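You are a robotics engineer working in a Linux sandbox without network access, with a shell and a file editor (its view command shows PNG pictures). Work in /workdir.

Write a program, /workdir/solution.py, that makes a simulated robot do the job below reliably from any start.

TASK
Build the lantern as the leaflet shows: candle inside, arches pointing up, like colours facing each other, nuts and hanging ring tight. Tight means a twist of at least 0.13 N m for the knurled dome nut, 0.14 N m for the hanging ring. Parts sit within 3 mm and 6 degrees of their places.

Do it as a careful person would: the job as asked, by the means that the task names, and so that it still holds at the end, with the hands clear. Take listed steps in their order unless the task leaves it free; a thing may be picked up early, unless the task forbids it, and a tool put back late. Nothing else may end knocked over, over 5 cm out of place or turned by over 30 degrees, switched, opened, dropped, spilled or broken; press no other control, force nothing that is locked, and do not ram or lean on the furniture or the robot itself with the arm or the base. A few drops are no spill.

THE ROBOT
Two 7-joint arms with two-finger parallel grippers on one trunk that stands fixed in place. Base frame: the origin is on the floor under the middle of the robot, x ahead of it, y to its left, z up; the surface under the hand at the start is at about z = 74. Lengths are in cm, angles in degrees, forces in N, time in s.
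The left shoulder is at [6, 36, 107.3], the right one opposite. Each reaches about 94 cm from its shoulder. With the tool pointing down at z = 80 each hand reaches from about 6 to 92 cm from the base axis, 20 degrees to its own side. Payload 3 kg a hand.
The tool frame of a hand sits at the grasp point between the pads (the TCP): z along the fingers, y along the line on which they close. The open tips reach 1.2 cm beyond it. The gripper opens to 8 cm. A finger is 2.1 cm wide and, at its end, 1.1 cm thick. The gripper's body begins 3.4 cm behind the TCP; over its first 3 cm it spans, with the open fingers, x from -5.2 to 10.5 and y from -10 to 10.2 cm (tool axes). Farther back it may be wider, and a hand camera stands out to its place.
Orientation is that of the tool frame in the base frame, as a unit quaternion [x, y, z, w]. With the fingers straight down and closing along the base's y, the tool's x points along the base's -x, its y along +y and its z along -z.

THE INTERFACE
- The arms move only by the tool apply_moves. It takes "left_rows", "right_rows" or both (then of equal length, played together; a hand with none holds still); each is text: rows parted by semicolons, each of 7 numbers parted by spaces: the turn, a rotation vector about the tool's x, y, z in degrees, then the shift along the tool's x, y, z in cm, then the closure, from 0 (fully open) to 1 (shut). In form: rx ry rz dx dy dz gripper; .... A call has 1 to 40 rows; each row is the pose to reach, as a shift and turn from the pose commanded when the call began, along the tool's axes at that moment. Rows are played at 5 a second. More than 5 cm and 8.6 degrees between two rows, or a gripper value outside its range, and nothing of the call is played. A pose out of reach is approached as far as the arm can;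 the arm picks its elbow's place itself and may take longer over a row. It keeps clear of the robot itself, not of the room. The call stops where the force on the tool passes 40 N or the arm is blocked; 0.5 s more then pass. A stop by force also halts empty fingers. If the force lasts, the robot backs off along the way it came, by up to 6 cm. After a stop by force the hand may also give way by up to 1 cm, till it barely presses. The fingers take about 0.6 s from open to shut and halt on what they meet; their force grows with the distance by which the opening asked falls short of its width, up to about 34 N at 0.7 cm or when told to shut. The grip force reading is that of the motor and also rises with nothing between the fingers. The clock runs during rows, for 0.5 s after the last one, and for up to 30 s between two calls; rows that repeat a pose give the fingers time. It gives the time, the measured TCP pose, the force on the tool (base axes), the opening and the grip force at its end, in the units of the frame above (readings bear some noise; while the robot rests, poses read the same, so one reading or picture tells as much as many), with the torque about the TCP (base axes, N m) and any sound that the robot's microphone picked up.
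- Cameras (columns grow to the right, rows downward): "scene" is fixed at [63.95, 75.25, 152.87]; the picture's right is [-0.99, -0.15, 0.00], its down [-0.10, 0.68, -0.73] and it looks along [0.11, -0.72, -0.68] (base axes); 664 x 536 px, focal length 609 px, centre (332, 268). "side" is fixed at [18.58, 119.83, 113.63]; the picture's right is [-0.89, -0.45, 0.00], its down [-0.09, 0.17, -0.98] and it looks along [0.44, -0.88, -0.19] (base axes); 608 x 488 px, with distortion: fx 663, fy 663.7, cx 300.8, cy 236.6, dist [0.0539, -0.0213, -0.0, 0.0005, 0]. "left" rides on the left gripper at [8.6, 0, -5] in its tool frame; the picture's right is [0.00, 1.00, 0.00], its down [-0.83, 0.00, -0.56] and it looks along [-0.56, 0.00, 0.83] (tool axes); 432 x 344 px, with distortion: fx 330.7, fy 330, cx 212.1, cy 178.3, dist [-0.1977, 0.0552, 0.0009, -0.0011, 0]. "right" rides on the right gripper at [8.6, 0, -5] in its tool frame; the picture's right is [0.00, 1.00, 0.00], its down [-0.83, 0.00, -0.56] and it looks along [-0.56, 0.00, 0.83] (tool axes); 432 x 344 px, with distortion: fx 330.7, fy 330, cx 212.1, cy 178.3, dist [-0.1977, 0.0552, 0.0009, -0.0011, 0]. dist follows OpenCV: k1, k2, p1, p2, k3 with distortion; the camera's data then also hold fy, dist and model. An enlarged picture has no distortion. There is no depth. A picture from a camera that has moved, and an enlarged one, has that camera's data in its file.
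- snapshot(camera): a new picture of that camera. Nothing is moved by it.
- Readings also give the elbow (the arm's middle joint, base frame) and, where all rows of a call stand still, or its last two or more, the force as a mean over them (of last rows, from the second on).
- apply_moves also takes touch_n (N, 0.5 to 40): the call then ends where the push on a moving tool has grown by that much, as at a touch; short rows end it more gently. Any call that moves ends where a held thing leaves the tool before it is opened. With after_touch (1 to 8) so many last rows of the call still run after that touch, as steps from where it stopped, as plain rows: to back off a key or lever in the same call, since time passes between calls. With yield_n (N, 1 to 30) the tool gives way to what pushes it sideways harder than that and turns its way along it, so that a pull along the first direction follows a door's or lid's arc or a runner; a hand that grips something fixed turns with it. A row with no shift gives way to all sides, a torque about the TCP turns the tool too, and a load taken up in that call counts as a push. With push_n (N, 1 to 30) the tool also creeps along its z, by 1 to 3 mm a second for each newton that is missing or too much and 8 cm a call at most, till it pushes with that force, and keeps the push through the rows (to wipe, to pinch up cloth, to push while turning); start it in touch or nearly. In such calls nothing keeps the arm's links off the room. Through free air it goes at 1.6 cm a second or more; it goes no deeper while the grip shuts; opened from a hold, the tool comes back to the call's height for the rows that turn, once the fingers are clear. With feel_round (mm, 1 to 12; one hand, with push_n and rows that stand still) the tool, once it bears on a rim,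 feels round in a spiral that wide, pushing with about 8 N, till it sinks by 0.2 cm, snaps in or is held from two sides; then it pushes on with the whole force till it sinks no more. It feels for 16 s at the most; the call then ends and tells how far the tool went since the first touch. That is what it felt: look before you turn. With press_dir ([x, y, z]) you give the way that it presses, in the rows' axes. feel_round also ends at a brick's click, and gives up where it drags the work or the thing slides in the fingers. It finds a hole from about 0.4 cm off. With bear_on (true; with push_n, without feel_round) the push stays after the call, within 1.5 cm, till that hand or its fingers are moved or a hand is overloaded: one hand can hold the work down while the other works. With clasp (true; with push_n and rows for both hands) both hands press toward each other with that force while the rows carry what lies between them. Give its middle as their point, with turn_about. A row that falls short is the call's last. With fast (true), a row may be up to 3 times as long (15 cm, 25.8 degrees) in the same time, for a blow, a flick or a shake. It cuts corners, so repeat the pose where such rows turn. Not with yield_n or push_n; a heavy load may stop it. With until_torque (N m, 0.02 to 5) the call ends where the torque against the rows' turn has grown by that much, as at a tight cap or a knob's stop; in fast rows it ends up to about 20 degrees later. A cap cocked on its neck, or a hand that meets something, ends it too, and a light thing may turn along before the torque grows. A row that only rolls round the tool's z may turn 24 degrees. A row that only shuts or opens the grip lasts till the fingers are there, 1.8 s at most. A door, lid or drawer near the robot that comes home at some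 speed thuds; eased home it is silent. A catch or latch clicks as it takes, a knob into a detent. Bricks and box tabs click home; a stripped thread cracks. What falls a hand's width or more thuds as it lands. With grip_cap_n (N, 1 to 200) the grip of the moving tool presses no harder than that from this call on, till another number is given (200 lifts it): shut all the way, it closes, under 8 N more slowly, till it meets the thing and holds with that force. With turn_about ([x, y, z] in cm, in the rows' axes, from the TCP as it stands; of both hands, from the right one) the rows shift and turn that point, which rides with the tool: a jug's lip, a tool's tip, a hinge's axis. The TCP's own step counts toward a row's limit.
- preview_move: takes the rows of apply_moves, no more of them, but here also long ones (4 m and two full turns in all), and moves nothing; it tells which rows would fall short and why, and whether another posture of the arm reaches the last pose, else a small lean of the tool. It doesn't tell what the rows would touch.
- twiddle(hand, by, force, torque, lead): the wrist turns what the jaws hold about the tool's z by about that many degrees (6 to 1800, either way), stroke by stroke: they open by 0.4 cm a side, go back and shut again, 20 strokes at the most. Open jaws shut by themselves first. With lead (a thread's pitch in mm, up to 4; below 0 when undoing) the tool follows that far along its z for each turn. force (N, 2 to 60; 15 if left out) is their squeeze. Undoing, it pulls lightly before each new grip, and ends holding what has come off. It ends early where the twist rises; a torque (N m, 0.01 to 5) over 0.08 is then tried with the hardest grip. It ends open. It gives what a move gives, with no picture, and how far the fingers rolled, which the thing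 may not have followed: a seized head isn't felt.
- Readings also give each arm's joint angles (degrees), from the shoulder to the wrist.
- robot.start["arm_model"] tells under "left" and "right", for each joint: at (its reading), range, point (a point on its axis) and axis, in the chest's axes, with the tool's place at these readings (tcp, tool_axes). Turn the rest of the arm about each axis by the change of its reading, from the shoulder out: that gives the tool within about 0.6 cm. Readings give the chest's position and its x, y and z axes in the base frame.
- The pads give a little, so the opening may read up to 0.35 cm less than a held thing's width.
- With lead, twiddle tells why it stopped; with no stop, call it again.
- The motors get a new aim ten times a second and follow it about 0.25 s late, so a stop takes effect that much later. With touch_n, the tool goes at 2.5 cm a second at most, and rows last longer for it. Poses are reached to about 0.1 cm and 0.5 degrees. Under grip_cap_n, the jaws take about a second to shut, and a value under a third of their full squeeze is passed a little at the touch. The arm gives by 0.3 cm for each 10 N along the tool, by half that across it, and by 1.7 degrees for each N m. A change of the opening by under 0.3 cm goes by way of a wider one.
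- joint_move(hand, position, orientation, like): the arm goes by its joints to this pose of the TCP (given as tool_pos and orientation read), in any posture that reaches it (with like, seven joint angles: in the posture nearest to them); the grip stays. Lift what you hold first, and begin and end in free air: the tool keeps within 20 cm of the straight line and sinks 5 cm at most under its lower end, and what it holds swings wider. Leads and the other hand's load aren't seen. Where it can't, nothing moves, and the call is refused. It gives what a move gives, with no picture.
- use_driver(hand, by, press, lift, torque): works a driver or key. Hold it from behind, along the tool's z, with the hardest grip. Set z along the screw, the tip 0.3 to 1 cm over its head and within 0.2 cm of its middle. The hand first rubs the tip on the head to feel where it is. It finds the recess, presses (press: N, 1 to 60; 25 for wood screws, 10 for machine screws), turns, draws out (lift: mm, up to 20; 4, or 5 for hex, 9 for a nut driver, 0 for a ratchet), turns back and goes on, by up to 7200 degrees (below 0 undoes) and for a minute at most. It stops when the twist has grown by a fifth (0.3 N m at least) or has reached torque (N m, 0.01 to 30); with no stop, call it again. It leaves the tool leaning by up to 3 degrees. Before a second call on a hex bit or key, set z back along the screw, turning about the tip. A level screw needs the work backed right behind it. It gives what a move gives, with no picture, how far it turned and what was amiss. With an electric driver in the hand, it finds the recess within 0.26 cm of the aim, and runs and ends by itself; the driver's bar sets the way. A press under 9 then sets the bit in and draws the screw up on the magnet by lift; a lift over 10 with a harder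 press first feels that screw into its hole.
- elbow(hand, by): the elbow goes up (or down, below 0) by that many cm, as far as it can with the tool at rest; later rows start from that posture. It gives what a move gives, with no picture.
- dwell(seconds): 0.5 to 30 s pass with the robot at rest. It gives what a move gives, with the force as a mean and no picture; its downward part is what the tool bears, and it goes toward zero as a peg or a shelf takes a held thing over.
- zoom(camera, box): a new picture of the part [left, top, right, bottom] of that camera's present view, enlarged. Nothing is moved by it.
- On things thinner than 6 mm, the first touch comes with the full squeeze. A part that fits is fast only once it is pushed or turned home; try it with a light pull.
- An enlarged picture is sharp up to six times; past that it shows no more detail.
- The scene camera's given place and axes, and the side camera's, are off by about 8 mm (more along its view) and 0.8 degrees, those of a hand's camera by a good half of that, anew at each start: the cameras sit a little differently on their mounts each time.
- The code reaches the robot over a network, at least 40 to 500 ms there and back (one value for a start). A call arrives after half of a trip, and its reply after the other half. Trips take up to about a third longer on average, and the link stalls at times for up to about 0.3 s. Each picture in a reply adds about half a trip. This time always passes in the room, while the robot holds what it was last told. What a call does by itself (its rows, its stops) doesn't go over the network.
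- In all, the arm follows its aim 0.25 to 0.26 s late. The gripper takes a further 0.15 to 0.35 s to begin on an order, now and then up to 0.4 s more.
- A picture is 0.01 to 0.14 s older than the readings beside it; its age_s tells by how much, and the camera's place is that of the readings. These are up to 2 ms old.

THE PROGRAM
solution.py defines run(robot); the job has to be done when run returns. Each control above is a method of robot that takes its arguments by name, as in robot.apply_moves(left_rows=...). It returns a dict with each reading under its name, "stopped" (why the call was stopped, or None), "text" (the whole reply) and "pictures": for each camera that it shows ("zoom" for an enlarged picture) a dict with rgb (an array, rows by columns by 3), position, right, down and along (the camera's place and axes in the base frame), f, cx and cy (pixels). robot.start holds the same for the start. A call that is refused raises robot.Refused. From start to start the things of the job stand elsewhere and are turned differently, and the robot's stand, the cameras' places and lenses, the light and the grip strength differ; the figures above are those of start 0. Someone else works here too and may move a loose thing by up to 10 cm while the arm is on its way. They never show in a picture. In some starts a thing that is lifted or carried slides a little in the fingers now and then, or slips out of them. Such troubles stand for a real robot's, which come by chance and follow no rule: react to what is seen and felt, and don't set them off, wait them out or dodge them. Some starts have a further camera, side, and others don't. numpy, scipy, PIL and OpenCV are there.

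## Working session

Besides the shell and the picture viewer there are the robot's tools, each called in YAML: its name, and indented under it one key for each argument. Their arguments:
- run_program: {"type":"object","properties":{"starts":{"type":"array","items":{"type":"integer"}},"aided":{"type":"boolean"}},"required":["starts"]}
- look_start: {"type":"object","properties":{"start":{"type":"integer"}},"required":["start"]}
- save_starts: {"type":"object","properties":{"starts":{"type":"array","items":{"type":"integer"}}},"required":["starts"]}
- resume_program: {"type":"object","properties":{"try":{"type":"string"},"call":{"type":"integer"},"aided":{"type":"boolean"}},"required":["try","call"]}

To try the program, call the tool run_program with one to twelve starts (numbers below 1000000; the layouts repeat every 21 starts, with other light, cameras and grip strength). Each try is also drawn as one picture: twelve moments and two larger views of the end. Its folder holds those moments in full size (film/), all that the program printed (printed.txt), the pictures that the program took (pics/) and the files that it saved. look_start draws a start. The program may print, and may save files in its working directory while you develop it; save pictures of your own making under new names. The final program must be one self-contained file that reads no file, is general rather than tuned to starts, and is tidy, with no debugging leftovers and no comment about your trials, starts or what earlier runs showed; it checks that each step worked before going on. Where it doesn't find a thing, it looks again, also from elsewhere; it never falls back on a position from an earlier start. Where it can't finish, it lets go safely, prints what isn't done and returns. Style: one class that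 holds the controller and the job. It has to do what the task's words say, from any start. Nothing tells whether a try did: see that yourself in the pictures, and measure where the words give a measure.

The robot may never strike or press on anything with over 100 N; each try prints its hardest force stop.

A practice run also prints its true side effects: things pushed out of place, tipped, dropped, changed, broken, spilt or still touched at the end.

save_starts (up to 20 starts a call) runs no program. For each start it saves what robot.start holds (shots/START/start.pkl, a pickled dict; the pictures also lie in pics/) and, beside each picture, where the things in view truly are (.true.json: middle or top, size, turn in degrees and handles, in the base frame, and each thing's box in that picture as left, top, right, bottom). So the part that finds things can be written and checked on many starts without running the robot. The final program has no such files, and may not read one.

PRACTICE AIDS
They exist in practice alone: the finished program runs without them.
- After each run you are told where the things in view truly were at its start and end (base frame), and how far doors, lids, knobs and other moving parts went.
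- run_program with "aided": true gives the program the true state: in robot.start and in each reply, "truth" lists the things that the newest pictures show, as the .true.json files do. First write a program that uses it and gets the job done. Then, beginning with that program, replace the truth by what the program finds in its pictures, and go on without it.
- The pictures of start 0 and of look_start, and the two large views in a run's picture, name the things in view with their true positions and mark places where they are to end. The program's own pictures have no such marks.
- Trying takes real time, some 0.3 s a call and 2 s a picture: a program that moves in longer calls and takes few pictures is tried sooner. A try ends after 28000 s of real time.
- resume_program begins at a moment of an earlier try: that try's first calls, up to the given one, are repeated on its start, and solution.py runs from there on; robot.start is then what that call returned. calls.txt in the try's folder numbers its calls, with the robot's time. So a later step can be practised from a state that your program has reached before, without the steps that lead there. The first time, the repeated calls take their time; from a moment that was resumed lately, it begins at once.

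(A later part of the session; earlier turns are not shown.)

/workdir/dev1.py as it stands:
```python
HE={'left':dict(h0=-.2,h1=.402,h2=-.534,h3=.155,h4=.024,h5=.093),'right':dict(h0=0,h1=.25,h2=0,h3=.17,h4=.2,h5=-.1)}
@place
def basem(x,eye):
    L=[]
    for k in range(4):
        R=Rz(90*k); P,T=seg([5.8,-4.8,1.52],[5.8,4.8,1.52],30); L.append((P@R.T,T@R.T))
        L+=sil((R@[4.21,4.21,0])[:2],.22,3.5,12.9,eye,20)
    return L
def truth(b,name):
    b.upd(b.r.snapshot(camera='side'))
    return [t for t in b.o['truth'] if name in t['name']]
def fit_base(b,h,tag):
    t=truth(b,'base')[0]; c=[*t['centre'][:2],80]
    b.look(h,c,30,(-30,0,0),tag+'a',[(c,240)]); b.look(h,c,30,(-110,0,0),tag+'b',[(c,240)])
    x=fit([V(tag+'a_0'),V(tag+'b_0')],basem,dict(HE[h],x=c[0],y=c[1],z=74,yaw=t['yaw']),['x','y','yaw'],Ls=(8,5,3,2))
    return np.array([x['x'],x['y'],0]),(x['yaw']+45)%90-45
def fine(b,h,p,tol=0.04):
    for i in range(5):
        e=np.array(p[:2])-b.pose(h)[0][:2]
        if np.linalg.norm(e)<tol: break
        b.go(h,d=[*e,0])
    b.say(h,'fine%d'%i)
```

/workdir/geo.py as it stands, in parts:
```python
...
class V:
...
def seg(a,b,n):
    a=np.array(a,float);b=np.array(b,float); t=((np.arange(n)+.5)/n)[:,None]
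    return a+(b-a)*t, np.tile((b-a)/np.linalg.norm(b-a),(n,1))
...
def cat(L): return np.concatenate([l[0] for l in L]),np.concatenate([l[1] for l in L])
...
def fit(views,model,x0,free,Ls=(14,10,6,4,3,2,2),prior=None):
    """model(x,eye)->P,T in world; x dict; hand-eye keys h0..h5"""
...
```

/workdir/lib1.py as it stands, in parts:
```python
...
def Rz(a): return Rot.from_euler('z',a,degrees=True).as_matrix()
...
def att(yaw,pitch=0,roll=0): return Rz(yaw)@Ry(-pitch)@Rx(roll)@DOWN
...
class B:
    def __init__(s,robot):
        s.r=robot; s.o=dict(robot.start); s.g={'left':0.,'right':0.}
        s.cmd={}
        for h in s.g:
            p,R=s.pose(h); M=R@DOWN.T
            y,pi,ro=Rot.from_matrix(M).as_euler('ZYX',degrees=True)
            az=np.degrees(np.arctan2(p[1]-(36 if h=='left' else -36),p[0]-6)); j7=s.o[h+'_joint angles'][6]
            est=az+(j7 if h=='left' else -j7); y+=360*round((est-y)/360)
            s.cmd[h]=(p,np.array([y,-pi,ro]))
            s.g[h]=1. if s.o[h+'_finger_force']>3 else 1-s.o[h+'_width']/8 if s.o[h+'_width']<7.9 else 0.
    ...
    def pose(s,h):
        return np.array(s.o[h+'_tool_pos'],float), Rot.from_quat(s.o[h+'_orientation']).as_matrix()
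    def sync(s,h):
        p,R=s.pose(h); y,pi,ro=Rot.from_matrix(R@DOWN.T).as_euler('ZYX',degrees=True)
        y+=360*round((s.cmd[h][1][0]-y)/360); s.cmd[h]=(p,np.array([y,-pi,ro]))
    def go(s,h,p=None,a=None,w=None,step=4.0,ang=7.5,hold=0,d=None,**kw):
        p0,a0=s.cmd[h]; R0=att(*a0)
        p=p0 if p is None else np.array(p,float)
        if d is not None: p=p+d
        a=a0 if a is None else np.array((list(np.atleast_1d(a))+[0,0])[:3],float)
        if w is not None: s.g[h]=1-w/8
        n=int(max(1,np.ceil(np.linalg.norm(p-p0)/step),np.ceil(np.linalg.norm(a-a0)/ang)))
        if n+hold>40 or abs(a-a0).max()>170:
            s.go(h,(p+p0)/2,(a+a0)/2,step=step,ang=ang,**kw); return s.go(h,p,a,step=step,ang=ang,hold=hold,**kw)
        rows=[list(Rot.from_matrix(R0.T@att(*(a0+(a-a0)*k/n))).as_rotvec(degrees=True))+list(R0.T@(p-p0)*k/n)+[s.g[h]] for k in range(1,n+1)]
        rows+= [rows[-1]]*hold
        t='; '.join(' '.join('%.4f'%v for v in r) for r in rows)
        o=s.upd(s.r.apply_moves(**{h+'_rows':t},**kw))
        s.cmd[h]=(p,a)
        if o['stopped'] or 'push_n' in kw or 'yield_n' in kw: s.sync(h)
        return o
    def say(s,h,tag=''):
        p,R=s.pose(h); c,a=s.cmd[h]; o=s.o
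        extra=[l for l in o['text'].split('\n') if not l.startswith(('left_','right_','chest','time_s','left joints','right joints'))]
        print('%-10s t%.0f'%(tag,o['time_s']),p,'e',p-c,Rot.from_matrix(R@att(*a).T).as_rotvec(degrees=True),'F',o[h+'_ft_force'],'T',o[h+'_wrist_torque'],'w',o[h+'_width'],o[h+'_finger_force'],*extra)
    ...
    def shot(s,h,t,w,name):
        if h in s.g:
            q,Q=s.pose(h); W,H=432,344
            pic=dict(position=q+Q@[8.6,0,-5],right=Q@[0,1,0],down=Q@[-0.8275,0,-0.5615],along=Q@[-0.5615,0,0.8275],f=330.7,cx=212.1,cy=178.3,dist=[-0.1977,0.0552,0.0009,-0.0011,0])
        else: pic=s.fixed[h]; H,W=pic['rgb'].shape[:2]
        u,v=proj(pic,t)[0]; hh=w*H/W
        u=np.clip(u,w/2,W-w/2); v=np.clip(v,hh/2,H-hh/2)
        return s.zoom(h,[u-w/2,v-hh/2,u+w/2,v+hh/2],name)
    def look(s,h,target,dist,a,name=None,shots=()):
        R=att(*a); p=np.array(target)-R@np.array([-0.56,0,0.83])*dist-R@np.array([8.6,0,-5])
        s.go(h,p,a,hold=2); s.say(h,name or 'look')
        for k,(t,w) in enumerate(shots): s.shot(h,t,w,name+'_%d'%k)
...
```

View /workdir/v/a.png

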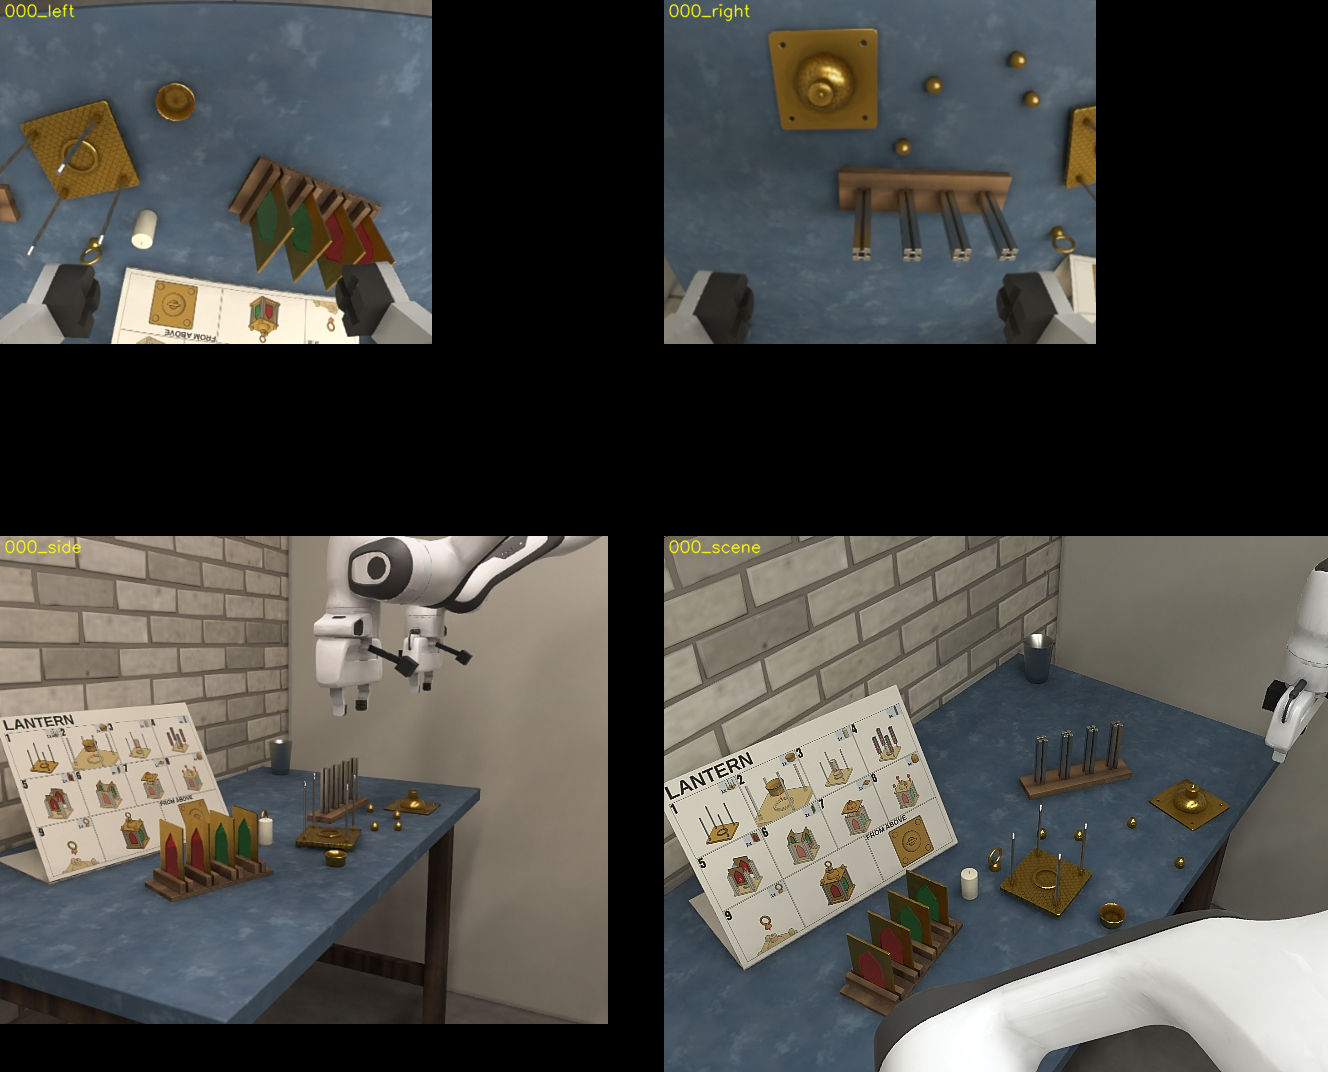

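```bash
cd /workdir && python3 - <<'E'
s=open('lib1.py').read()
old=s[s.index("        if n+hold>40 or abs(a-a0).max()>170:"):s.index("        rows=[list(Rot")]
new="""        if n+hold>40 or abs(a-a0).max()>170:
            o=s.go(h,(p+p0)/2,(a+a0)/2,step=step,ang=ang,**kw)
            return o if o['stopped'] else s.go(h,p,a,step=step,ang=ang,hold=hold,**kw)
        s.n+=1
        if s.n>s.maxn: raise RuntimeError('call guard')
"""
s=s.replace(old,new).replace("s.r=robot; s.o","s.n=0; s.maxn=400; s.r=robot; s.o")
open('lib1.py','w').write(s)
E
cat >> dev1.py <<'E'
H6=['h%d'%i for i in range(6)]
def outline(w=.9,g=.215,d=.495):
    Q=[]
    for k in range(4):
        R=Rz(90*k)[:2,:2]
        Q+=[R@p for p in ([w,-w],[w,-g],[d,-g],[d,g],[w,g])]
    return Q
@place
def ptop(x,eye):
    Q=outline(); L=[]
    for i in range(len(Q)):
        a,b=Q[i],Q[(i+1)%len(Q)]; L.append(seg([*(a+.15*(b-a)),x['t']],[*(b+.15*(a-b)),x['t']],4))
    for k in range(4):
        R=Rz(90*k); P,T=seg([.323,-.2,x['t']],[.323,.2,x['t']],5); L.append((P@R.T,T@R.T))
    return L
def heldp(x,eye,v):
    R=Rz(x['yaw'])@Rot.from_euler('xy',[x['rx'],x['ry']],degrees=True).as_matrix(); o=np.array([x['x'],x['y'],x['z']])
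    w,g,d=.9,.215,.495; L=[]
    for s in (1,-1):
        L+=[seg([-w,s*w,0.2],[-w,s*w,10.3],40),seg([-w,s*g,0.2],[-w,s*g,10.3],40)]
        for z in (0,10.5): L+=[seg([-w,s*(g+.05),z],[-w,s*(w-.05),z],10)]
    for z in (0,10.5): L+=[seg([-d,-g*.7,z],[-d,g*.7,z],6)]
    P,T=cat(L); return P@R.T+o,T@R.T
E
cat lib1.py geo.py dev1.py > solution.py; cat >> solution.py <<'E'
def run(robot):
    b=B(robot); b.fixed=pickle.load(open('/workdir/shots/0/start.pkl','rb'))['pictures']; b.maxn=150
    h='right'; c=[66.7,1.6,79]; vs=[]
    for i,(d,a) in enumerate([(28,(-60,0,0)),(28,(30,0,0)),(24,(60,-28,0)),(28,(120,0,0)),(28,(200,0,0)),(34,(100,-20,0))]):
        b.look(h,c,d,a,'C%d'%i,[(c,240)]); vs.append(V('C%d_0'%i))
    x=fit(vs,basem,dict(HE[h],x=c[0],y=c[1],z=74,yaw=18.8),['x','y','yaw']+H6,Ls=(14,10,6,4,3,2),prior={k:(0,1) for k in H6})
    he={k:x[k] for k in H6}; print(he)
    bx=np.array([x['x'],x['y'],0]); yb=x['yaw']
    print(truth(b,'base'))
    P=[(78.69,-13.7),(78.51,-18.9),(78.33,-24.1),(78.15,-29.3)]
    offs=[(0,0),(0,0.12),(0.0,-.2),(0.3,0)]
    for i,k in enumerate((0,1,3,2)):
        c=P[i]
        b.go(h,[*c,101],-2,w=3.2); b.go(h,[*c,88.5],step=3,hold=1)
        b.shot(h,[*c,85.9],90,'P%d'%i)
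        y=fit([V('P%d'%i)],ptop,dict(he,x=c[0],y=c[1],z=74,yaw=-2,t=11.9),['x','y','yaw'],Ls=(14,10,6,4,2))
        c=(y['x'],y['y']); py=y['yaw']
        b.go(h,[*c,85.0],py,step=1,touch_n=3); fine(b,h,c)
        b.go(h,w=0,hold=3,grip_cap_n=200); b.say(h,'grip'); zg=b.pose(h)[0][2]-75.4
        b.go(h,d=[0,0,4],step=1); b.go(h,d=[0,0,11.5],step=3,hold=1); b.say(h,'lift')
        rod=bx+Rz(yb+90*k-90)@[4.2,4.2,0]
        t=rod+Rz(yb)@[*offs[i],0]
        b.go(h,t+[0,0,100],yb,step=3); b.go(h,t+[0,0,97.5],step=1); fine(b,h,t)
        p=b.pose(h)[0]
        b.shot(h,p-[0,0,3],300,'Pa%d'%i); b.shot(h,p-[0,0,9.5],80,'Pb%d'%i)
        z=fit([V('Pa%d'%i),V('Pb%d'%i)],heldp,dict(he,x=p[0],y=p[1],z=p[2]-zg,yaw=yb,rx=0,ry=0),['x','y','z','yaw','rx','ry'],Ls=(10,6,4,3,2))
        print('expected',p-[0,0,zg],'rod',rod)
        b.go(h,d=[0,0,-2],step=.2,touch_n=2.5); b.say(h,'in')
        if b.o['stopped']:
            b.go(h,hold=3,push_n=5,feel_round=4); b.say(h,'feel')
            if b.pose(h)[0][2]>96.6:
                b.go(h,d=[0,0,2]); return
        q=b.pose(h)[0]
        b.go(h,rod+[0,0,87.5],step=.5,touch_n=4); b.say(h,'down')
        if b.o['stopped']: return
        b.go(h,rod+[0,0,84.5],step=.2,touch_n=5); b.say(h,'seat')
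        b.go(h,w=3.2,hold=3); b.go(h,d=[0,0,15],step=3)
    print(truth(b,'pillar'))
    b.look(h,bx+[0,0,86],20,(yb,-25,0),'P_f',[(bx+[0,0,86],260)])
    b.go(h,[52,-40,104],0)
E
```

```text
(no output)
```

resume_program:
  try: "010_start0"
  call: 56
  aided: true

```text
start 0: the program ran to its end; ended at 182 s after 34 calls; force stops 0; side effects: lantern base is still touched; lantern pillar0 is still touched; picture: runs/012_start0/film.png
truly, at the start (base frame, cm): lantern base middle [70.5, 2.1, 80.6], turned -77.0 degrees; grooved pillar middle [78.7, -13.7, 80.6], turned -92.0 degrees; grooved pillar middle [78.5, -18.9, 80.6], turned -92.0 degrees; grooved pillar middle [78.3, -24.1, 80.6], turned -92.0 degrees; grooved pillar middle [78.2, -29.3, 80.6], turned -92.0 degrees; red glazed panel middle [82.4, 37.8, 80.0], turned -24.0 degrees; green glazed panel middle [78.6, 29.0, 80.0], turned -24.0 degrees; red glazed panel middle [80.5, 33.4, 80.0], turned -24.0 degrees; green glazed panel middle [76.7, 24.6, 80.0], turned -24.0 degrees; candle cup middle [63.9, 14.1, 75.0], turned -67.0 degrees; candle middle [81.4, 9.0, 76.5], turned -107.0 degrees; lantern roof middle [64.1, -33.3, 76.5], turned -90.0 degrees; knurled dome nut middle [61.0, -12.8, 75.0], turned -84.0 degrees; knurled dome nut middle [71.8, -24.6, 75.0], turned -87.0 degrees; knurled dome nut middle [65.4, -10.2, 75.0], turned -55.0 degrees; knurled dome nut middle [64.2, -21.6, 75.0], turned -118.0 degrees
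truly, at the end (base frame, cm): lantern base middle [67.0, 1.5, 80.6], turned -72.0 degrees; grooved pillar middle [72.2, 0.3, 84.2], turned -75.0 degrees; grooved pillar middle [78.6, -18.4, 80.6], turned -109.0 degrees; grooved pillar middle [78.4, -23.6, 80.6], turned -92.0 degrees; grooved pillar middle [78.2, -28.8, 80.6], turned -92.0 degrees; red glazed panel middle [82.4, 37.8, 80.0], turned -24.0 degrees; green glazed panel middle [78.6, 29.0, 80.0], turned -24.0 degrees; red glazed panel middle [80.5, 33.4, 80.0], turned -24.0 degrees; green glazed panel middle [76.7, 24.6, 80.0], turned -24.0 degrees; candle cup middle [67.0, 1.5, 76.6], turned -50.0 degrees; candle middle [67.0, 1.5, 78.5], turned -160.0 degrees; lantern roof middle [64.1, -33.3, 76.5], turned -90.0 degrees; knurled dome nut middle [61.0, -12.8, 75.0], turned -84.0 degrees; knurled dome nut middle [71.8, -24.6, 75.0], turned -87.0 degrees; knurled dome nut middle [65.4, -10.2, 75.0], turned -55.0 degrees; knurled dome nut middle [64.2, -21.6, 75.0], turned -118.0 degrees
, 0.3, -0.2] T [0.02, 0.0, -0.01] w 8.02 0.1
C4         t121 [71.59  2.01 98.15] e [-1.76 -2.01  0.91] [ 4.61 -3.03 -5.85] F [0.7, 0.3, 0.2] T [-0.02, -0.04, -0.03] w 8.02 0.0
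C5         t126 [ 64.48  -2.11 104.54] e [-2.54 -1.87  0.15] [ 4.66 -3.18 -5.98] F [-0.3, 0.1, -0.1] T [0.01, -0.04, -0.03] w 8.02 0.0
median px 0.333 inl 0.88 1619
{'x': '66.695+-0.002', 'y': '1.718+-0.002', 'yaw': '20.495+-0.061', 'h0': '0.005+-0.012', 'h1': '0.152+-0.012', 'h2': '-0.186+-0.010', 'h3': '-0.155+-0.023', 'h4': '0.214+-0.025', 'h5': '-0.005+-0.059'}
{'h0': np.float64(0.004949302604432464), 'h1': np.float64(0.15223757362980586), 'h2': np.float64(-0.1856767843153044), 'h3': np.float64(-0.1550314785202743), 'h4': np.float64(0.2137826833429602), 'h5': np.float64(-0.005381529504410811)}
[{'name': 'lantern base', 'centre': [66.7, 1.7, 80.6], 'size': [11.6, 11.6, 13.3], 'yaw': -69.0, 'tilt': 0, 'foot_top_z': [74.0, 87.3]}]
median px 0.344 inl 0.88 43
{'x': '78.522+-0.004', 'y': '-13.681+-0.002', 'yaw': '-1.930+-0.150'}
fine4      t146 [ 78.48 -13.75  85.05] e [-2.7  -1.74  0.05] [ 4.65 -3.06 -5.75] F [0.4, -0.4, 0.4] T [0.0, 0.0, -0.02] w 3.15 0.0
grip       t148 [ 78.48 -13.8   85.08] e [-2.7  -1.79  0.08] [ 4.31 -3.05 -5.75] F [1.5, -2.7, 1.2] T [-0.24, -0.07, -0.01] w 1.77 33.9
lift       t151 [ 77.59 -14.92 100.46] e [-3.59 -2.91 -0.04] [ 4.65 -3.06 -5.75] F [0.3, -0.1, -1.2] T [0.0, -0.01, 0.0] w 1.77 33.5
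fine2      t156 [72.08 -0.76 98.2 ] e [-2.05 -2.07  0.7 ] [ 4.71 -2.88 -5.88] F [0.0, 0.4, -0.8] T [-0.02, 0.01, -0.01] w 1.77 34.1
median px 0.673 inl 0.62 96
{'x': '72.157+-0.037', 'y': '-1.072+-0.021', 'z': '88.541+-0.068', 'yaw': '4.103+-0.903', 'rx': '-1.520+-0.124', 'ry': '1.005+-0.544'}
expected [72.08 -0.76 88.52] rod [72.1  -0.75  0.  ]
in         t162 [72.11 -0.7  96.92] e [0. 0. 0.] [ 0. -0. -0.] F [-0.8, 0.0, 1.1] T [0.01, 0.0, 0.02] w 1.77 34.1 stopped in row 9 (right hand): the force on the tool changed by as much as was asked; the commanded pose now lies on the row's line, as far along as the tool got
feel       t181 [71.8   0.23 88.88] e [0. 0. 0.] [ 0. -0.  0.] F [0.0, -0.5, -1.3] T [-0.02, -0.01, 0.0] w 1.77 34.1 the right tool went since the first touch: [-0.38, 0.92, -8.02]
down       t182 [71.96 -0.07 88.54] e [0. 0. 0.] [ 0. -0.  0.] F [-0.1, -1.3, 0.5] T [-0.05, 0.02, 0.04] w 1.77 34.2 stopped in row 3 (right hand): the force on the tool changed by as much as was asked; the commanded pose now lies on the row's line, as far along as the tool got
```

```bash
cd /workdir && head -8 runs/012_start0/printed.txt; grep -n "" runs/012_start0/calls.txt | sed -n 56,72p | cut -c1-250; ls runs/012_start0; cat runs/010_start0/printed.txt | tail -30 | cut -c1-220
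```

```text
C0         t107 [63.13  7.7  97.42] e [-0.03 -0.03  0.18] [-0.14  0.21 -0.  ] F [-0.1, 0.0, -0.2] T [0.0, 0.03, 0.01] w 8.02 0.1
C1         t112 [60.54 -2.13 97.2 ] e [-0.03 -0.19 -0.04] [ 0.14 -0.08  0.13] F [0.4, 0.1, 0.2] T [-0.02, 0.0, 0.02] w 8.02 0.1
C2         t114 [66.45  2.71 94.87] e [-1.62 -1.26  0.42] [ 4.79 -3.13 -5.92] F [0.6, 0.6, 0.6] T [-0.01, -0.01, 0.05] w 8.02 0.0 right hand out of reach, approached as far as the arm can: row 5 (row 5: the arm is stretched; short by 0.3 cm and 1.0 degrees)
C3         t118 [67.66 -6.08 97.23] e [-2.58 -1.55 -0.01] [ 4.6  -3.05 -5.88] F [0.0, 0.3, -0.2] T [0.02, 0.0, -0.01] w 8.02 0.1
C4         t121 [71.59  2.01 98.15] e [-1.76 -2.01  0.91] [ 4.61 -3.03 -5.85] F [0.7, 0.3, 0.2] T [-0.02, -0.04, -0.03] w 8.02 0.0
C5         t126 [ 64.48  -2.11 104.54] e [-2.54 -1.87  0.15] [ 4.66 -3.18 -5.98] F [-0.3, 0.1, -0.1] T [0.01, -0.04, -0.03] w 8.02 0.0
median px 0.333 inl 0.88 1619
{'x': '66.695+-0.002', 'y': '1.718+-0.002', 'yaw': '20.495+-0.061', 'h0': '0.005+-0.012', 'h1': '0.152+-0.012', 'h2': '-0.186+-0.010', 'h3': '-0.155+-0.023', 'h4': '0.214+-0.025', 'h5': '-0.005+-0.059'}
56:56 102.6 s apply_moves
57:57 107.4 s apply_moves
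58:58 107.7 s zoom
59:59 111.5 s apply_moves
60:60 111.7 s zoom
61:61 114.0 s apply_moves
62:62 114.3 s zoom
63:63 117.5 s apply_moves
64:64 117.8 s zoom
65:65 121.4 s apply_moves
66:66 121.7 s zoom
67:67 125.9 s apply_moves
68:68 126.2 s zoom
69:69 131.9 s snapshot
70:70 135.7 s apply_moves
71:71 137.7 s apply_moves
72:72 138.0 s zoom
C0_0.json
C0_0.png
C1_0.json
C1_0.png
C2_0.json
C2_0.png
C3_0.json
C3_0.png
C4_0.json
C4_0.png
C5_0.json
C5_0.png
P0.json
P0.png
Pa0.json
Pa0.png
Pb0.json
Pb0.png
calls.txt
film
film.png
pics
printed.txt
solution.py
rod        t10 [65.42  5.34 85.23] e [-0.01  0.04  0.03] [0.04 0.16 0.15] F [-0.1, 0.4, -0.2] T [-0.02, 0.01, 0.0] w 3.04 0.0
rod grip   t12 [65.43  5.33 85.24] e [0.   0.03 0.04] [-0.06  0.1   0.05] F [-0.8, -0.8, 0.5] T [-0.14, 0.01, -0.06] w 0.43 34.4
lift       t14 [65.42  5.33 85.27] e [-0.01  0.03 -0.13] [0.09 0.31 0.05] F [0.7, 0.2, -4.8] T [-0.01, 0.06, 0.03] w 0.43 34.3
drag       t16 [63.47  5.34 85.31] e [ 0.04  0.04 -0.09] [0.14 0.21 0.05] F [0.4, 1.2, -3.6] T [0.06, 0.07, 0.0] w 0.43 33.9
[{'name': 'lantern base', 'centre': [68.5, 2.3, 80.7], 'size': [11.6, 11.6, 13.3], 'yaw': -75.0, 'tilt': 0, 'foot_top_z': [74.0, 87.3]}]
drag       t19 [61.4   4.35 85.3 ] e [-0.03  0.05 -0.1 ] [0.19 0.37 0.15] F [-0.1, -0.2, -3.1] T [0.06, 0.02, 0.03] w 0.43 33.9
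[{'name': 'lantern base', 'centre': [66.7, 1.7, 80.7], 'size': [11.6, 11.6, 13.3], 'yaw': -71.0, 'tilt': 0, 'foot_top_z': [74.0, 87.4]}]
Ba         t28 [59.55  5.78 99.85] e [-0.05  0.08 -0.05] [-0.17 -0.19 -0.27] F [0.0, 0.5, 0.1] T [0.01, -0.01, 0.02] w 3.02 0.0
Bb         t32 [69.5   9.31 99.89] e [-0.    0.   -0.01] [ 0.25  0.04 -0.2 ] F [-0.5, 0.0, 0.3] T [0.02, -0.02, 0.0] w 3.02 0.0
median px 0.148 inl 0.95 559
{'x': '66.716+-0.001', 'y': '1.647+-0.001', 'yaw': '-71.210+-0.010'}
[66.72  1.65  0.  ] 18.790330446243672
fine0      t42 [63.87 14.15 76.65] e [ 0.02  0.   -0.1 ] [-0.16 -0.    0.16] F [0.4, 0.6, -0.1] T [0.02, -0.05, 0.0] w 6.04 0.1
cup        t46 [63.86 14.15 76.65] e [ 0.01  0.   -0.1 ] [-0.24 -0.08  0.16] F [-0.7, -0.2, -0.2] T [-0.02, 0.02, 0.0] w 4.05 10.1
up         t48 [63.76 14.23 90.77] e [-0.09  0.08  0.02] [-0.24 -0.08  0.16] F [0.2, 0.2, -0.6] T [-0.01, 0.06, -0.04] w 4.05 10.0
low        t57 [66.71  1.62 82.97] e [0. 0. 0.] [-0. -0. -0.] F [-0.5, -0.1, 0.2] T [-0.02, 0.03, -0.04] w 4.05 10.1 stopped in row 7 (left hand): the force on the tool changed by as much as was asked; the commanded pose
fine4      t62 [66.75  1.65 83.23] e [0.   0.07 0.06] [-0.07 -0.09  0.07] F [0.0, 0.6, -0.2] T [0.0, 0.0, -0.02] w 4.05 10.0
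open       t64 [66.75  1.62 83.23] e [0.   0.04 0.06] [-0.08  0.48  0.07] F [0.2, 0.2, 0.8] T [-0.03, 0.04, 0.01] w 4.98 0.1
[{'name': 'candle cup', 'centre': [66.7, 1.6, 76.6], 'size': [4.2, 4.2, 2.1], 'yaw': -48.0, 'tilt': 0, 'foot_top_z': [75.6, 77.7]}]
fine1      t77 [81.4   9.02 79.12] e [-0.03  0.03 -0.08] [-0.17  0.38 -0.04] F [0.2, 0.5, 0.3] T [0.0, 0.06, -0.01] w 4.98 0.2
candle     t81 [81.41  9.02 79.14] e [-0.02  0.03 -0.06] [-0.17  0.38 -0.04] F [-0.5, 0.3, 0.7] T [0.0, -0.01, 0.03] w 2.62 10.0
up         t84 [81.44  9.14 93.25] e [0.01 0.15 0.05] [-0.19  0.27 -0.04] F [0.9, -0.8, -0.1] T [0.0, -0.02, 0.04] w 2.62 9.9
low        t93 [66.76  1.67 83.02] e [0. 0. 0.] [-0. -0. -0.] F [-0.1, 0.7, -0.2] T [-0.01, 0.01, -0.04] w 2.62 10.0 stopped in row 7 (left hand): the force on the tool changed by as much as was asked; the commanded pose
fine0      t94 [66.73  1.66 83.18] e [-0.03 -0.01 -0.04] [ 0.11 -0.64 -0.  ] F [-0.1, 0.2, -1.4] T [0.04, 0.0, -0.01] w 2.62 10.1
open       t96 [66.73  1.66 83.18] e [-0.03 -0.01 -0.04] [ 0.11 -0.64 -0.  ] F [-0.2, -0.5, -0.1] T [-0.01, -0.02, -0.01] w 4.02 0.0
[{'name': 'candle cup', 'centre': [66.7, 1.6, 76.6], 'size': [4.2, 4.2, 2.1], 'yaw': -48.0, 'tilt': 0, 'foot_top_z': [75.6, 77.7]}, {'name': 'candle', 'centre': [66.8, 1.7, 78.5], 'size': [2.7, 2.7, 5.0], 'yaw': -157.0, 
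C7         t101 [67.67  7.58 93.55] e [-0.08  0.06 -0.03] [ 0.06 -0.25 -0.3 ] F [0.5, -1.1, -0.3] T [0.01, 0.01, 0.0] w 4.02 0.0
```

```bash
cd /workdir && python3 - <<'E'
import pickle,numpy as np
s=pickle.load(open('shots/0/start.pkl','rb'))
print(s.keys())
import pprint
pprint.pprint(s['arm_model'],width=200)
for i in range(23):
    s=pickle.load(open('shots/%d/start.pkl'%i,'rb'))
    print(i,s['chest position'],s['left_tool_pos'],s['right_tool_pos'],s['arm_model']['left']['joints'][0]['point'] if 'joints' in s['arm_model']['left'] else '', list(s['pictures']))
E
```

```text
dict_keys(['stopped', 'text', 'time_s', 'left_tool_pos', 'left_orientation', 'left_ft_force', 'left_wrist_torque', 'left_width', 'left_finger_force', 'left_joint angles', 'left_elbow', 'right_tool_pos', 'right_orientation', 'right_ft_force', 'right_wrist_torque', 'right_width', 'right_finger_force', 'right_joint angles', 'right_elbow', 'chest position', 'chest axes', 'pictures', 'arm_model'])
{'left': {'at': [11.83, 5.12, 6.64, 117.65, -0.7, 57.26, 18.83],
          'axis': [[0.0, 0.0, -1.0], [0.2051, 0.9787, 0.0], [-0.0874, 0.0183, -0.996], [0.3164, 0.9486, -0.0103], [-0.7961, 0.2715, 0.5408], [0.3227, 0.9465, 0.0], [-0.0001, 0.0, 1.0]],
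          'point': [[6.0, 36.0, 0.0], [6.0, 36.0, 0.0], [8.76, 35.42, 31.47], [16.55, 32.81, 30.74], [51.38, 21.05, 16.91], [51.38, 21.05, 16.91], [59.71, 18.2, 6.21]],
          'range': [[-164.0, 164.0], [-99.0, 99.0], [-164.0, 164.0], [6.0, 174.0], [-164.0, 164.0], [-33.0, 179.0], [-209.0, 119.0]],
          'slides': [False, False, False, False, False, False, False],
          'tcp': [59.71, 18.2, -3.79],
          'tool_axes': [[-1.0, -0.0001, -0.0001], [-0.0001, 1.0, 0.0], [0.0001, 0.0, -1.0]]},
 'right': {'at': [4.83, 4.02, 3.47, 118.43, -0.29, 57.56, 8.45],
           'axis': [[0.0, 0.0, 1.0], [-0.0842, 0.9964, 0.0], [0.0698, 0.0059, 0.9975], [-0.1443, 0.9895, 0.0042], [0.8348, 0.124, -0.5365], [-0.147, 0.9891, 0.0], [0.0, 0.0, -1.0]],
           'point': [[6.0, -36.0, 0.0], [6.0, -36.0, 0.0], [8.21, -35.81, 31.52], [16.35, -34.62, 30.95], [52.79, -29.25, 17.31], [52.79, -29.25, 17.31], [61.49, -27.96, 6.61]],
           'range': [[-164.0, 164.0], [-99.0, 99.0], [-164.0, 164.0], [6.0, 174.0], [-164.0, 164.0], [-33.0, 179.0], [-209.0, 119.0]],
           'slides': [False, False, False, False, False, False, False],
           'tcp': [61.49, -27.96, -3.39],
           'tool_axes': [[-1.0, -0.0001, 0.0], [-0.0001, 1.0, 0.0], [0.0, 0.0, -1.0]]}}
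0 [0.0, 0.0, 107.3] [59.72, 18.2, 103.51] [61.49, -27.97, 103.91]  ['scene', 'right', 'left', 'side']
1 [-0.01, 0.01, 107.29] [47.75, 25.48, 101.47] [60.57, -31.04, 107.66]  ['scene', 'right', 'left', 'side']
2 [0.02, 0.02, 107.31] [53.33, 20.02, 108.76] [54.76, -20.54, 106.78]  ['scene', 'right', 'left', 'side']
3 [-0.01, -0.01, 107.29] [47.76, 70.43, 101.09] [47.48, -27.22, 98.68]  ['scene', 'right', 'left', 'side']
4 [-0.01, 0.01, 107.31] [55.45, 17.57, 106.8] [48.84, -24.52, 99.49]  ['scene', 'right', 'left', 'side']
5 [-0.01, 0.01, 107.28] [59.84, 17.89, 101.28] [55.16, -20.78, 106.59]  ['scene', 'right', 'left', 'side']
6 [-0.0, -0.01, 107.29] [61.8, 20.92, 106.23] [48.92, -25.58, 108.42]  ['scene', 'right', 'left', 'side']
7 [-0.01, -0.0, 107.3] [61.99, 21.75, 103.54] [63.23, -23.35, 109.16]  ['scene', 'right', 'left', 'side']
8 [-0.0, 0.01, 107.31] [58.59, 30.57, 103.55] [59.61, -31.09, 103.57]  ['scene', 'right', 'left', 'side']
9 [-0.0, -0.0, 107.3] [61.93, 25.75, 103.92] [47.2, -27.83, 99.62]  ['scene', 'right', 'left', 'side']
10 [-0.01, 0.02, 107.3] [48.56, 19.55, 108.98] [55.06, -23.33, 105.87]  ['scene', 'right', 'left', 'side']
11 [-0.0, 0.01, 107.3] [55.25, 25.47, 108.97] [55.22, -28.94, 108.85]  ['scene', 'right', 'left', 'side']
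12 [0.0, 0.01, 107.29] [48.62, 26.14, 105.29] [50.22, -26.7, 106.9]  ['scene', 'right', 'left', 'side']
13 [0.01, 0.0, 107.29] [60.95, 20.27, 105.97] [55.05, -22.72, 101.48]  ['scene', 'right', 'left', 'side']
14 [0.01, 0.01, 107.29] [59.85, 27.49, 108.43] [47.27, -24.11, 99.73]  ['scene', 'right', 'left', 'side']
15 [-0.01, 0.01, 107.31] [62.86, 23.58, 108.19] [58.61, -23.05, 99.23]  ['scene', 'right', 'left', 'side']
16 [0.0, -0.01, 107.3] [63.68, 28.07, 109.01] [53.41, -23.02, 109.45]  ['scene', 'right', 'left', 'side']
17 [-0.01, 0.01, 107.31] [53.19, 18.19, 99.63] [48.66, -22.46, 109.46]  ['scene', 'right', 'left', 'side']
18 [-0.0, 0.01, 107.29] [56.91, 22.39, 104.47] [55.83, -24.44, 105.61]  ['scene', 'right', 'left', 'side']
19 [-0.01, 0.0, 107.3] [48.4, 23.55, 109.14] [46.78, -24.19, 99.76]  ['scene', 'right', 'left', 'side']
20 [-0.0, 0.01, 107.31] [58.16, 23.93, 102.08] [59.32, -30.49, 108.04]  ['scene', 'right', 'left', 'side']
21 [-0.0, 0.01, 107.3] [53.08, 18.63, 101.98] [48.53, -20.82, 100.13]  ['scene', 'right', 'left', 'side']
22 [-0.02, -0.01, 107.3] [57.11, 25.13, 98.94] [55.14, -22.13, 99.77]  ['scene', 'right', 'left', 'side']
```

```bash
cd /workdir && python3 - <<'E'
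s=open('lib1.py').read()
s=s.replace("""        if o['stopped'] or 'push_n' in kw or 'yield_n' in kw: s.sync(h)
""","""        if o['stopped'] or 'push_n' in kw or 'yield_n' in kw: s.sync(h)
        elif 'out of reach' in o['text']: s.sync(h); print('OUT OF REACH',p,a)
""")
s+='''
def stretch(h,p,a):
    z=att(*a)[:,2]; v=np.array(p)-20.7*z-[6,36 if h=='left' else -36,107.3]; ax=v@z
    return np.hypot(np.linalg.norm(v-ax*z)-8.8,ax)
'''
open('lib1.py','w').write(s)
t=open('solution.py').read()
t=t[t.index('def run(robot)'):]
t=t.replace("(24,(60,-28,0))","(22,(60,-10,0))").replace("(34,(100,-20,0))","(22,(150,-25,0))")
open('t1.py','w').write(t)
E
cat lib1.py geo.py dev1.py t1.py > solution.py; python3 - <<'E'
import sys; sys.path.insert(0,'/workdir')
from lib1 import *
c=[66.7,1.6,79]
for d,a in [(28,(-60,0,0)),(28,(30,0,0)),(22,(60,-10,0)),(28,(120,0,0)),(28,(200,0,0)),(22,(150,-25,0))]:
    R=att(*a); p=np.array(c)-R@np.array([-0.56,0,0.83])*d-R@np.array([8.6,0,-5]); print(p,stretch('right',p,a))
E
```

```text
[63.16  7.73 97.24] 64.05997728808879
[60.57 -1.94 97.24] 56.53604697268683
[66.02  0.42 92.7 ] 65.07589620518264
[70.24 -4.53 97.24] 63.629442901609245
[73.35  4.02 97.24] 70.35555649162563
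[64.77  2.72 92.59] 58.274760561137114
```

resume_program:
  try: "010_start0"
  call: 56
  aided: true

```text
start 0: the program ran to its end; ended at 325 s after 115 calls; force stops 0; side effects: none; picture: runs/013_start0/film.png
truly, at the start (base frame, cm): lantern base middle [70.5, 2.1, 80.6], turned -77.0 degrees; grooved pillar middle [78.7, -13.7, 80.6], turned -92.0 degrees; grooved pillar middle [78.5, -18.9, 80.6], turned -92.0 degrees; grooved pillar middle [78.3, -24.1, 80.6], turned -92.0 degrees; grooved pillar middle [78.2, -29.3, 80.6], turned -92.0 degrees; red glazed panel middle [82.4, 37.8, 80.0], turned -24.0 degrees; green glazed panel middle [78.6, 29.0, 80.0], turned -24.0 degrees; red glazed panel middle [80.5, 33.4, 80.0], turned -24.0 degrees; green glazed panel middle [76.7, 24.6, 80.0], turned -24.0 degrees; candle cup middle [63.9, 14.1, 75.0], turned -67.0 degrees; candle middle [81.4, 9.0, 76.5], turned -107.0 degrees; lantern roof middle [64.1, -33.3, 76.5], turned -90.0 degrees; knurled dome nut middle [61.0, -12.8, 75.0], turned -84.0 degrees; knurled dome nut middle [71.8, -24.6, 75.0], turned -87.0 degrees; knurled dome nut middle [65.4, -10.2, 75.0], turned -55.0 degrees; knurled dome nut middle [64.2, -21.6, 75.0], turned -118.0 degrees
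truly, at the end (base frame, cm): lantern base middle [66.7, 1.8, 80.6], turned -69.0 degrees; grooved pillar middle [72.2, -0.7, 80.8], turned -70.0 degrees; grooved pillar middle [69.2, 7.2, 80.8], turned -69.0 degrees; grooved pillar middle [64.3, -3.6, 80.8], turned -69.0 degrees; grooved pillar middle [61.3, 4.2, 80.8], turned -69.0 degrees; red glazed panel middle [82.4, 37.8, 80.0], turned -24.0 degrees; green glazed panel middle [78.6, 29.0, 80.0], turned -24.0 degrees; red glazed panel middle [80.5, 33.4, 80.0], turned -24.0 degrees; green glazed panel middle [76.7, 24.6, 80.0], turned -24.0 degrees; candle cup middle [66.8, 1.7, 76.6], turned -48.0 degrees; candle middle [66.8, 1.8, 78.5], turned -158.0 degrees; lantern roof middle [64.1, -33.3, 76.5], turned -90.0 degrees; knurled dome nut middle [61.0, -12.8, 75.0], turned -84.0 degrees; knurled dome nut middle [71.8, -24.6, 75.0], turned -87.0 degrees; knurled dome nut middle [65.4, -10.2, 75.0], turned -55.0 degrees; knurled dome nut middle [64.2, -21.6, 75.0], turned -118.0 degrees
+-0.001', 'yaw': '-1.814+-0.060'}
fine4      t279 [ 78.09 -29.22  85.24] e [-0.09 -0.06  0.24] [-0.34  0.23 -0.13] F [0.1, 0.9, -0.2] T [0.04, 0.01, -0.02] w 3.28 0.0
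grip       t281 [ 78.09 -29.22  85.25] e [-0.09 -0.06  0.25] [-0.34  0.23 -0.13] F [0.6, -0.4, 0.4] T [0.0, -0.03, 0.02] w 1.79 34.4
lift       t285 [ 78.14 -29.25 100.76] e [-0.04 -0.09  0.26] [-0.34  0.23 -0.13] F [-0.2, 0.2, -0.8] T [-0.03, 0.01, 0.01] w 1.79 34.5
fine4      t293 [61.55  4.3  97.45] e [-0.04  0.04 -0.05] [-0.25  0.07  0.16] F [-0.1, -0.1, -0.5] T [-0.04, 0.01, 0.0] w 1.79 33.8
median px 0.289 inl 0.88 302
{'x': '61.663+-0.004', 'y': '4.344+-0.003', 'z': '87.549+-0.009', 'yaw': '20.800+-0.146', 'rx': '-0.202+-0.019', 'ry': '0.215+-0.057'}
expected [61.55  4.3  87.6 ] rod [61.29  4.19  0.  ]
in         t297 [61.57  4.31 97.09] e [0. 0. 0.] [ 0. -0. -0.] F [0.8, -0.7, 0.0] T [-0.03, -0.01, -0.02] w 1.79 33.8 stopped in row 4 (right hand): the force on the tool changed by as much as was asked; the commanded pose now lies on the row's line, as far along as the tool got
feel       t309 [61.16  4.26 89.41] e [0. 0. 0.] [ 0. -0.  0.] F [0.8, -0.1, -0.5] T [0.0, -0.09, -0.01] w 1.79 33.5 the right tool went since the first touch: [-0.38, -0.05, -7.7]
down       t310 [61.31  4.29 87.38] e [ 0.02  0.1  -0.12] [-0.04  0.23  0.  ] F [-0.4, 0.2, -1.4] T [0.0, 0.01, 0.0] w 1.79 34.3
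seat       t314 [61.34  4.2  85.44] e [0. 0. 0.] [-0.  0. -0.] F [0.5, -0.7, 0.4] T [0.03, -0.08, 0.01] w 1.79 33.9 stopped in row 13 (right hand): the force on the tool changed by as much as was asked; the commanded pose now lies on the row's line, as far along as the tool got
[{'name': 'grooved pillar', 'centre': [72.2, -0.7, 80.8], 'size': [1.8, 1.8, 10.5], 'yaw': -70.0, 'tilt': 0, 'foot_top_z': [75.6, 86.1]}, {'name': 'grooved pillar', 'centre': [69.2, 7.2, 80.8], 'size': [1.8, 1.8, 10.5], 'yaw': -69.0, 'tilt': 0, 'foot_top_z': [75.6, 86.1]}, {'name': 'grooved pillar', 'centre': [64.3, -3.6, 80.8], 'size': [1.8, 1.8, 10.5], 'yaw': -69.0, 'tilt': 0, 'foot_top_z': [75.6, 86.1]}, {'name': 'grooved pillar', 'centre': [61.3, 4.2, 80.8], 'size': [1.8, 1.8, 10.5], 'yaw': -69.0, 'tilt': 0, 'foot_top_z': [75.6, 86.1]}]
OUT OF REACH [69.08  2.61 97.61] [ 20.46 -25.     0.  ]
P_f        t320 [67.1   2.88 98.3 ] e [0. 0. 0.] [ 0. -0. -0.] F [0.6, -0.1, -0.5] T [0.01, -0.06, 0.01] w 3.26 0.0 right hand out of reach, approached as far as the arm can: row 4 (row 4: the arm is stretched; short by 2.1 cm and 6.0 degrees)
```

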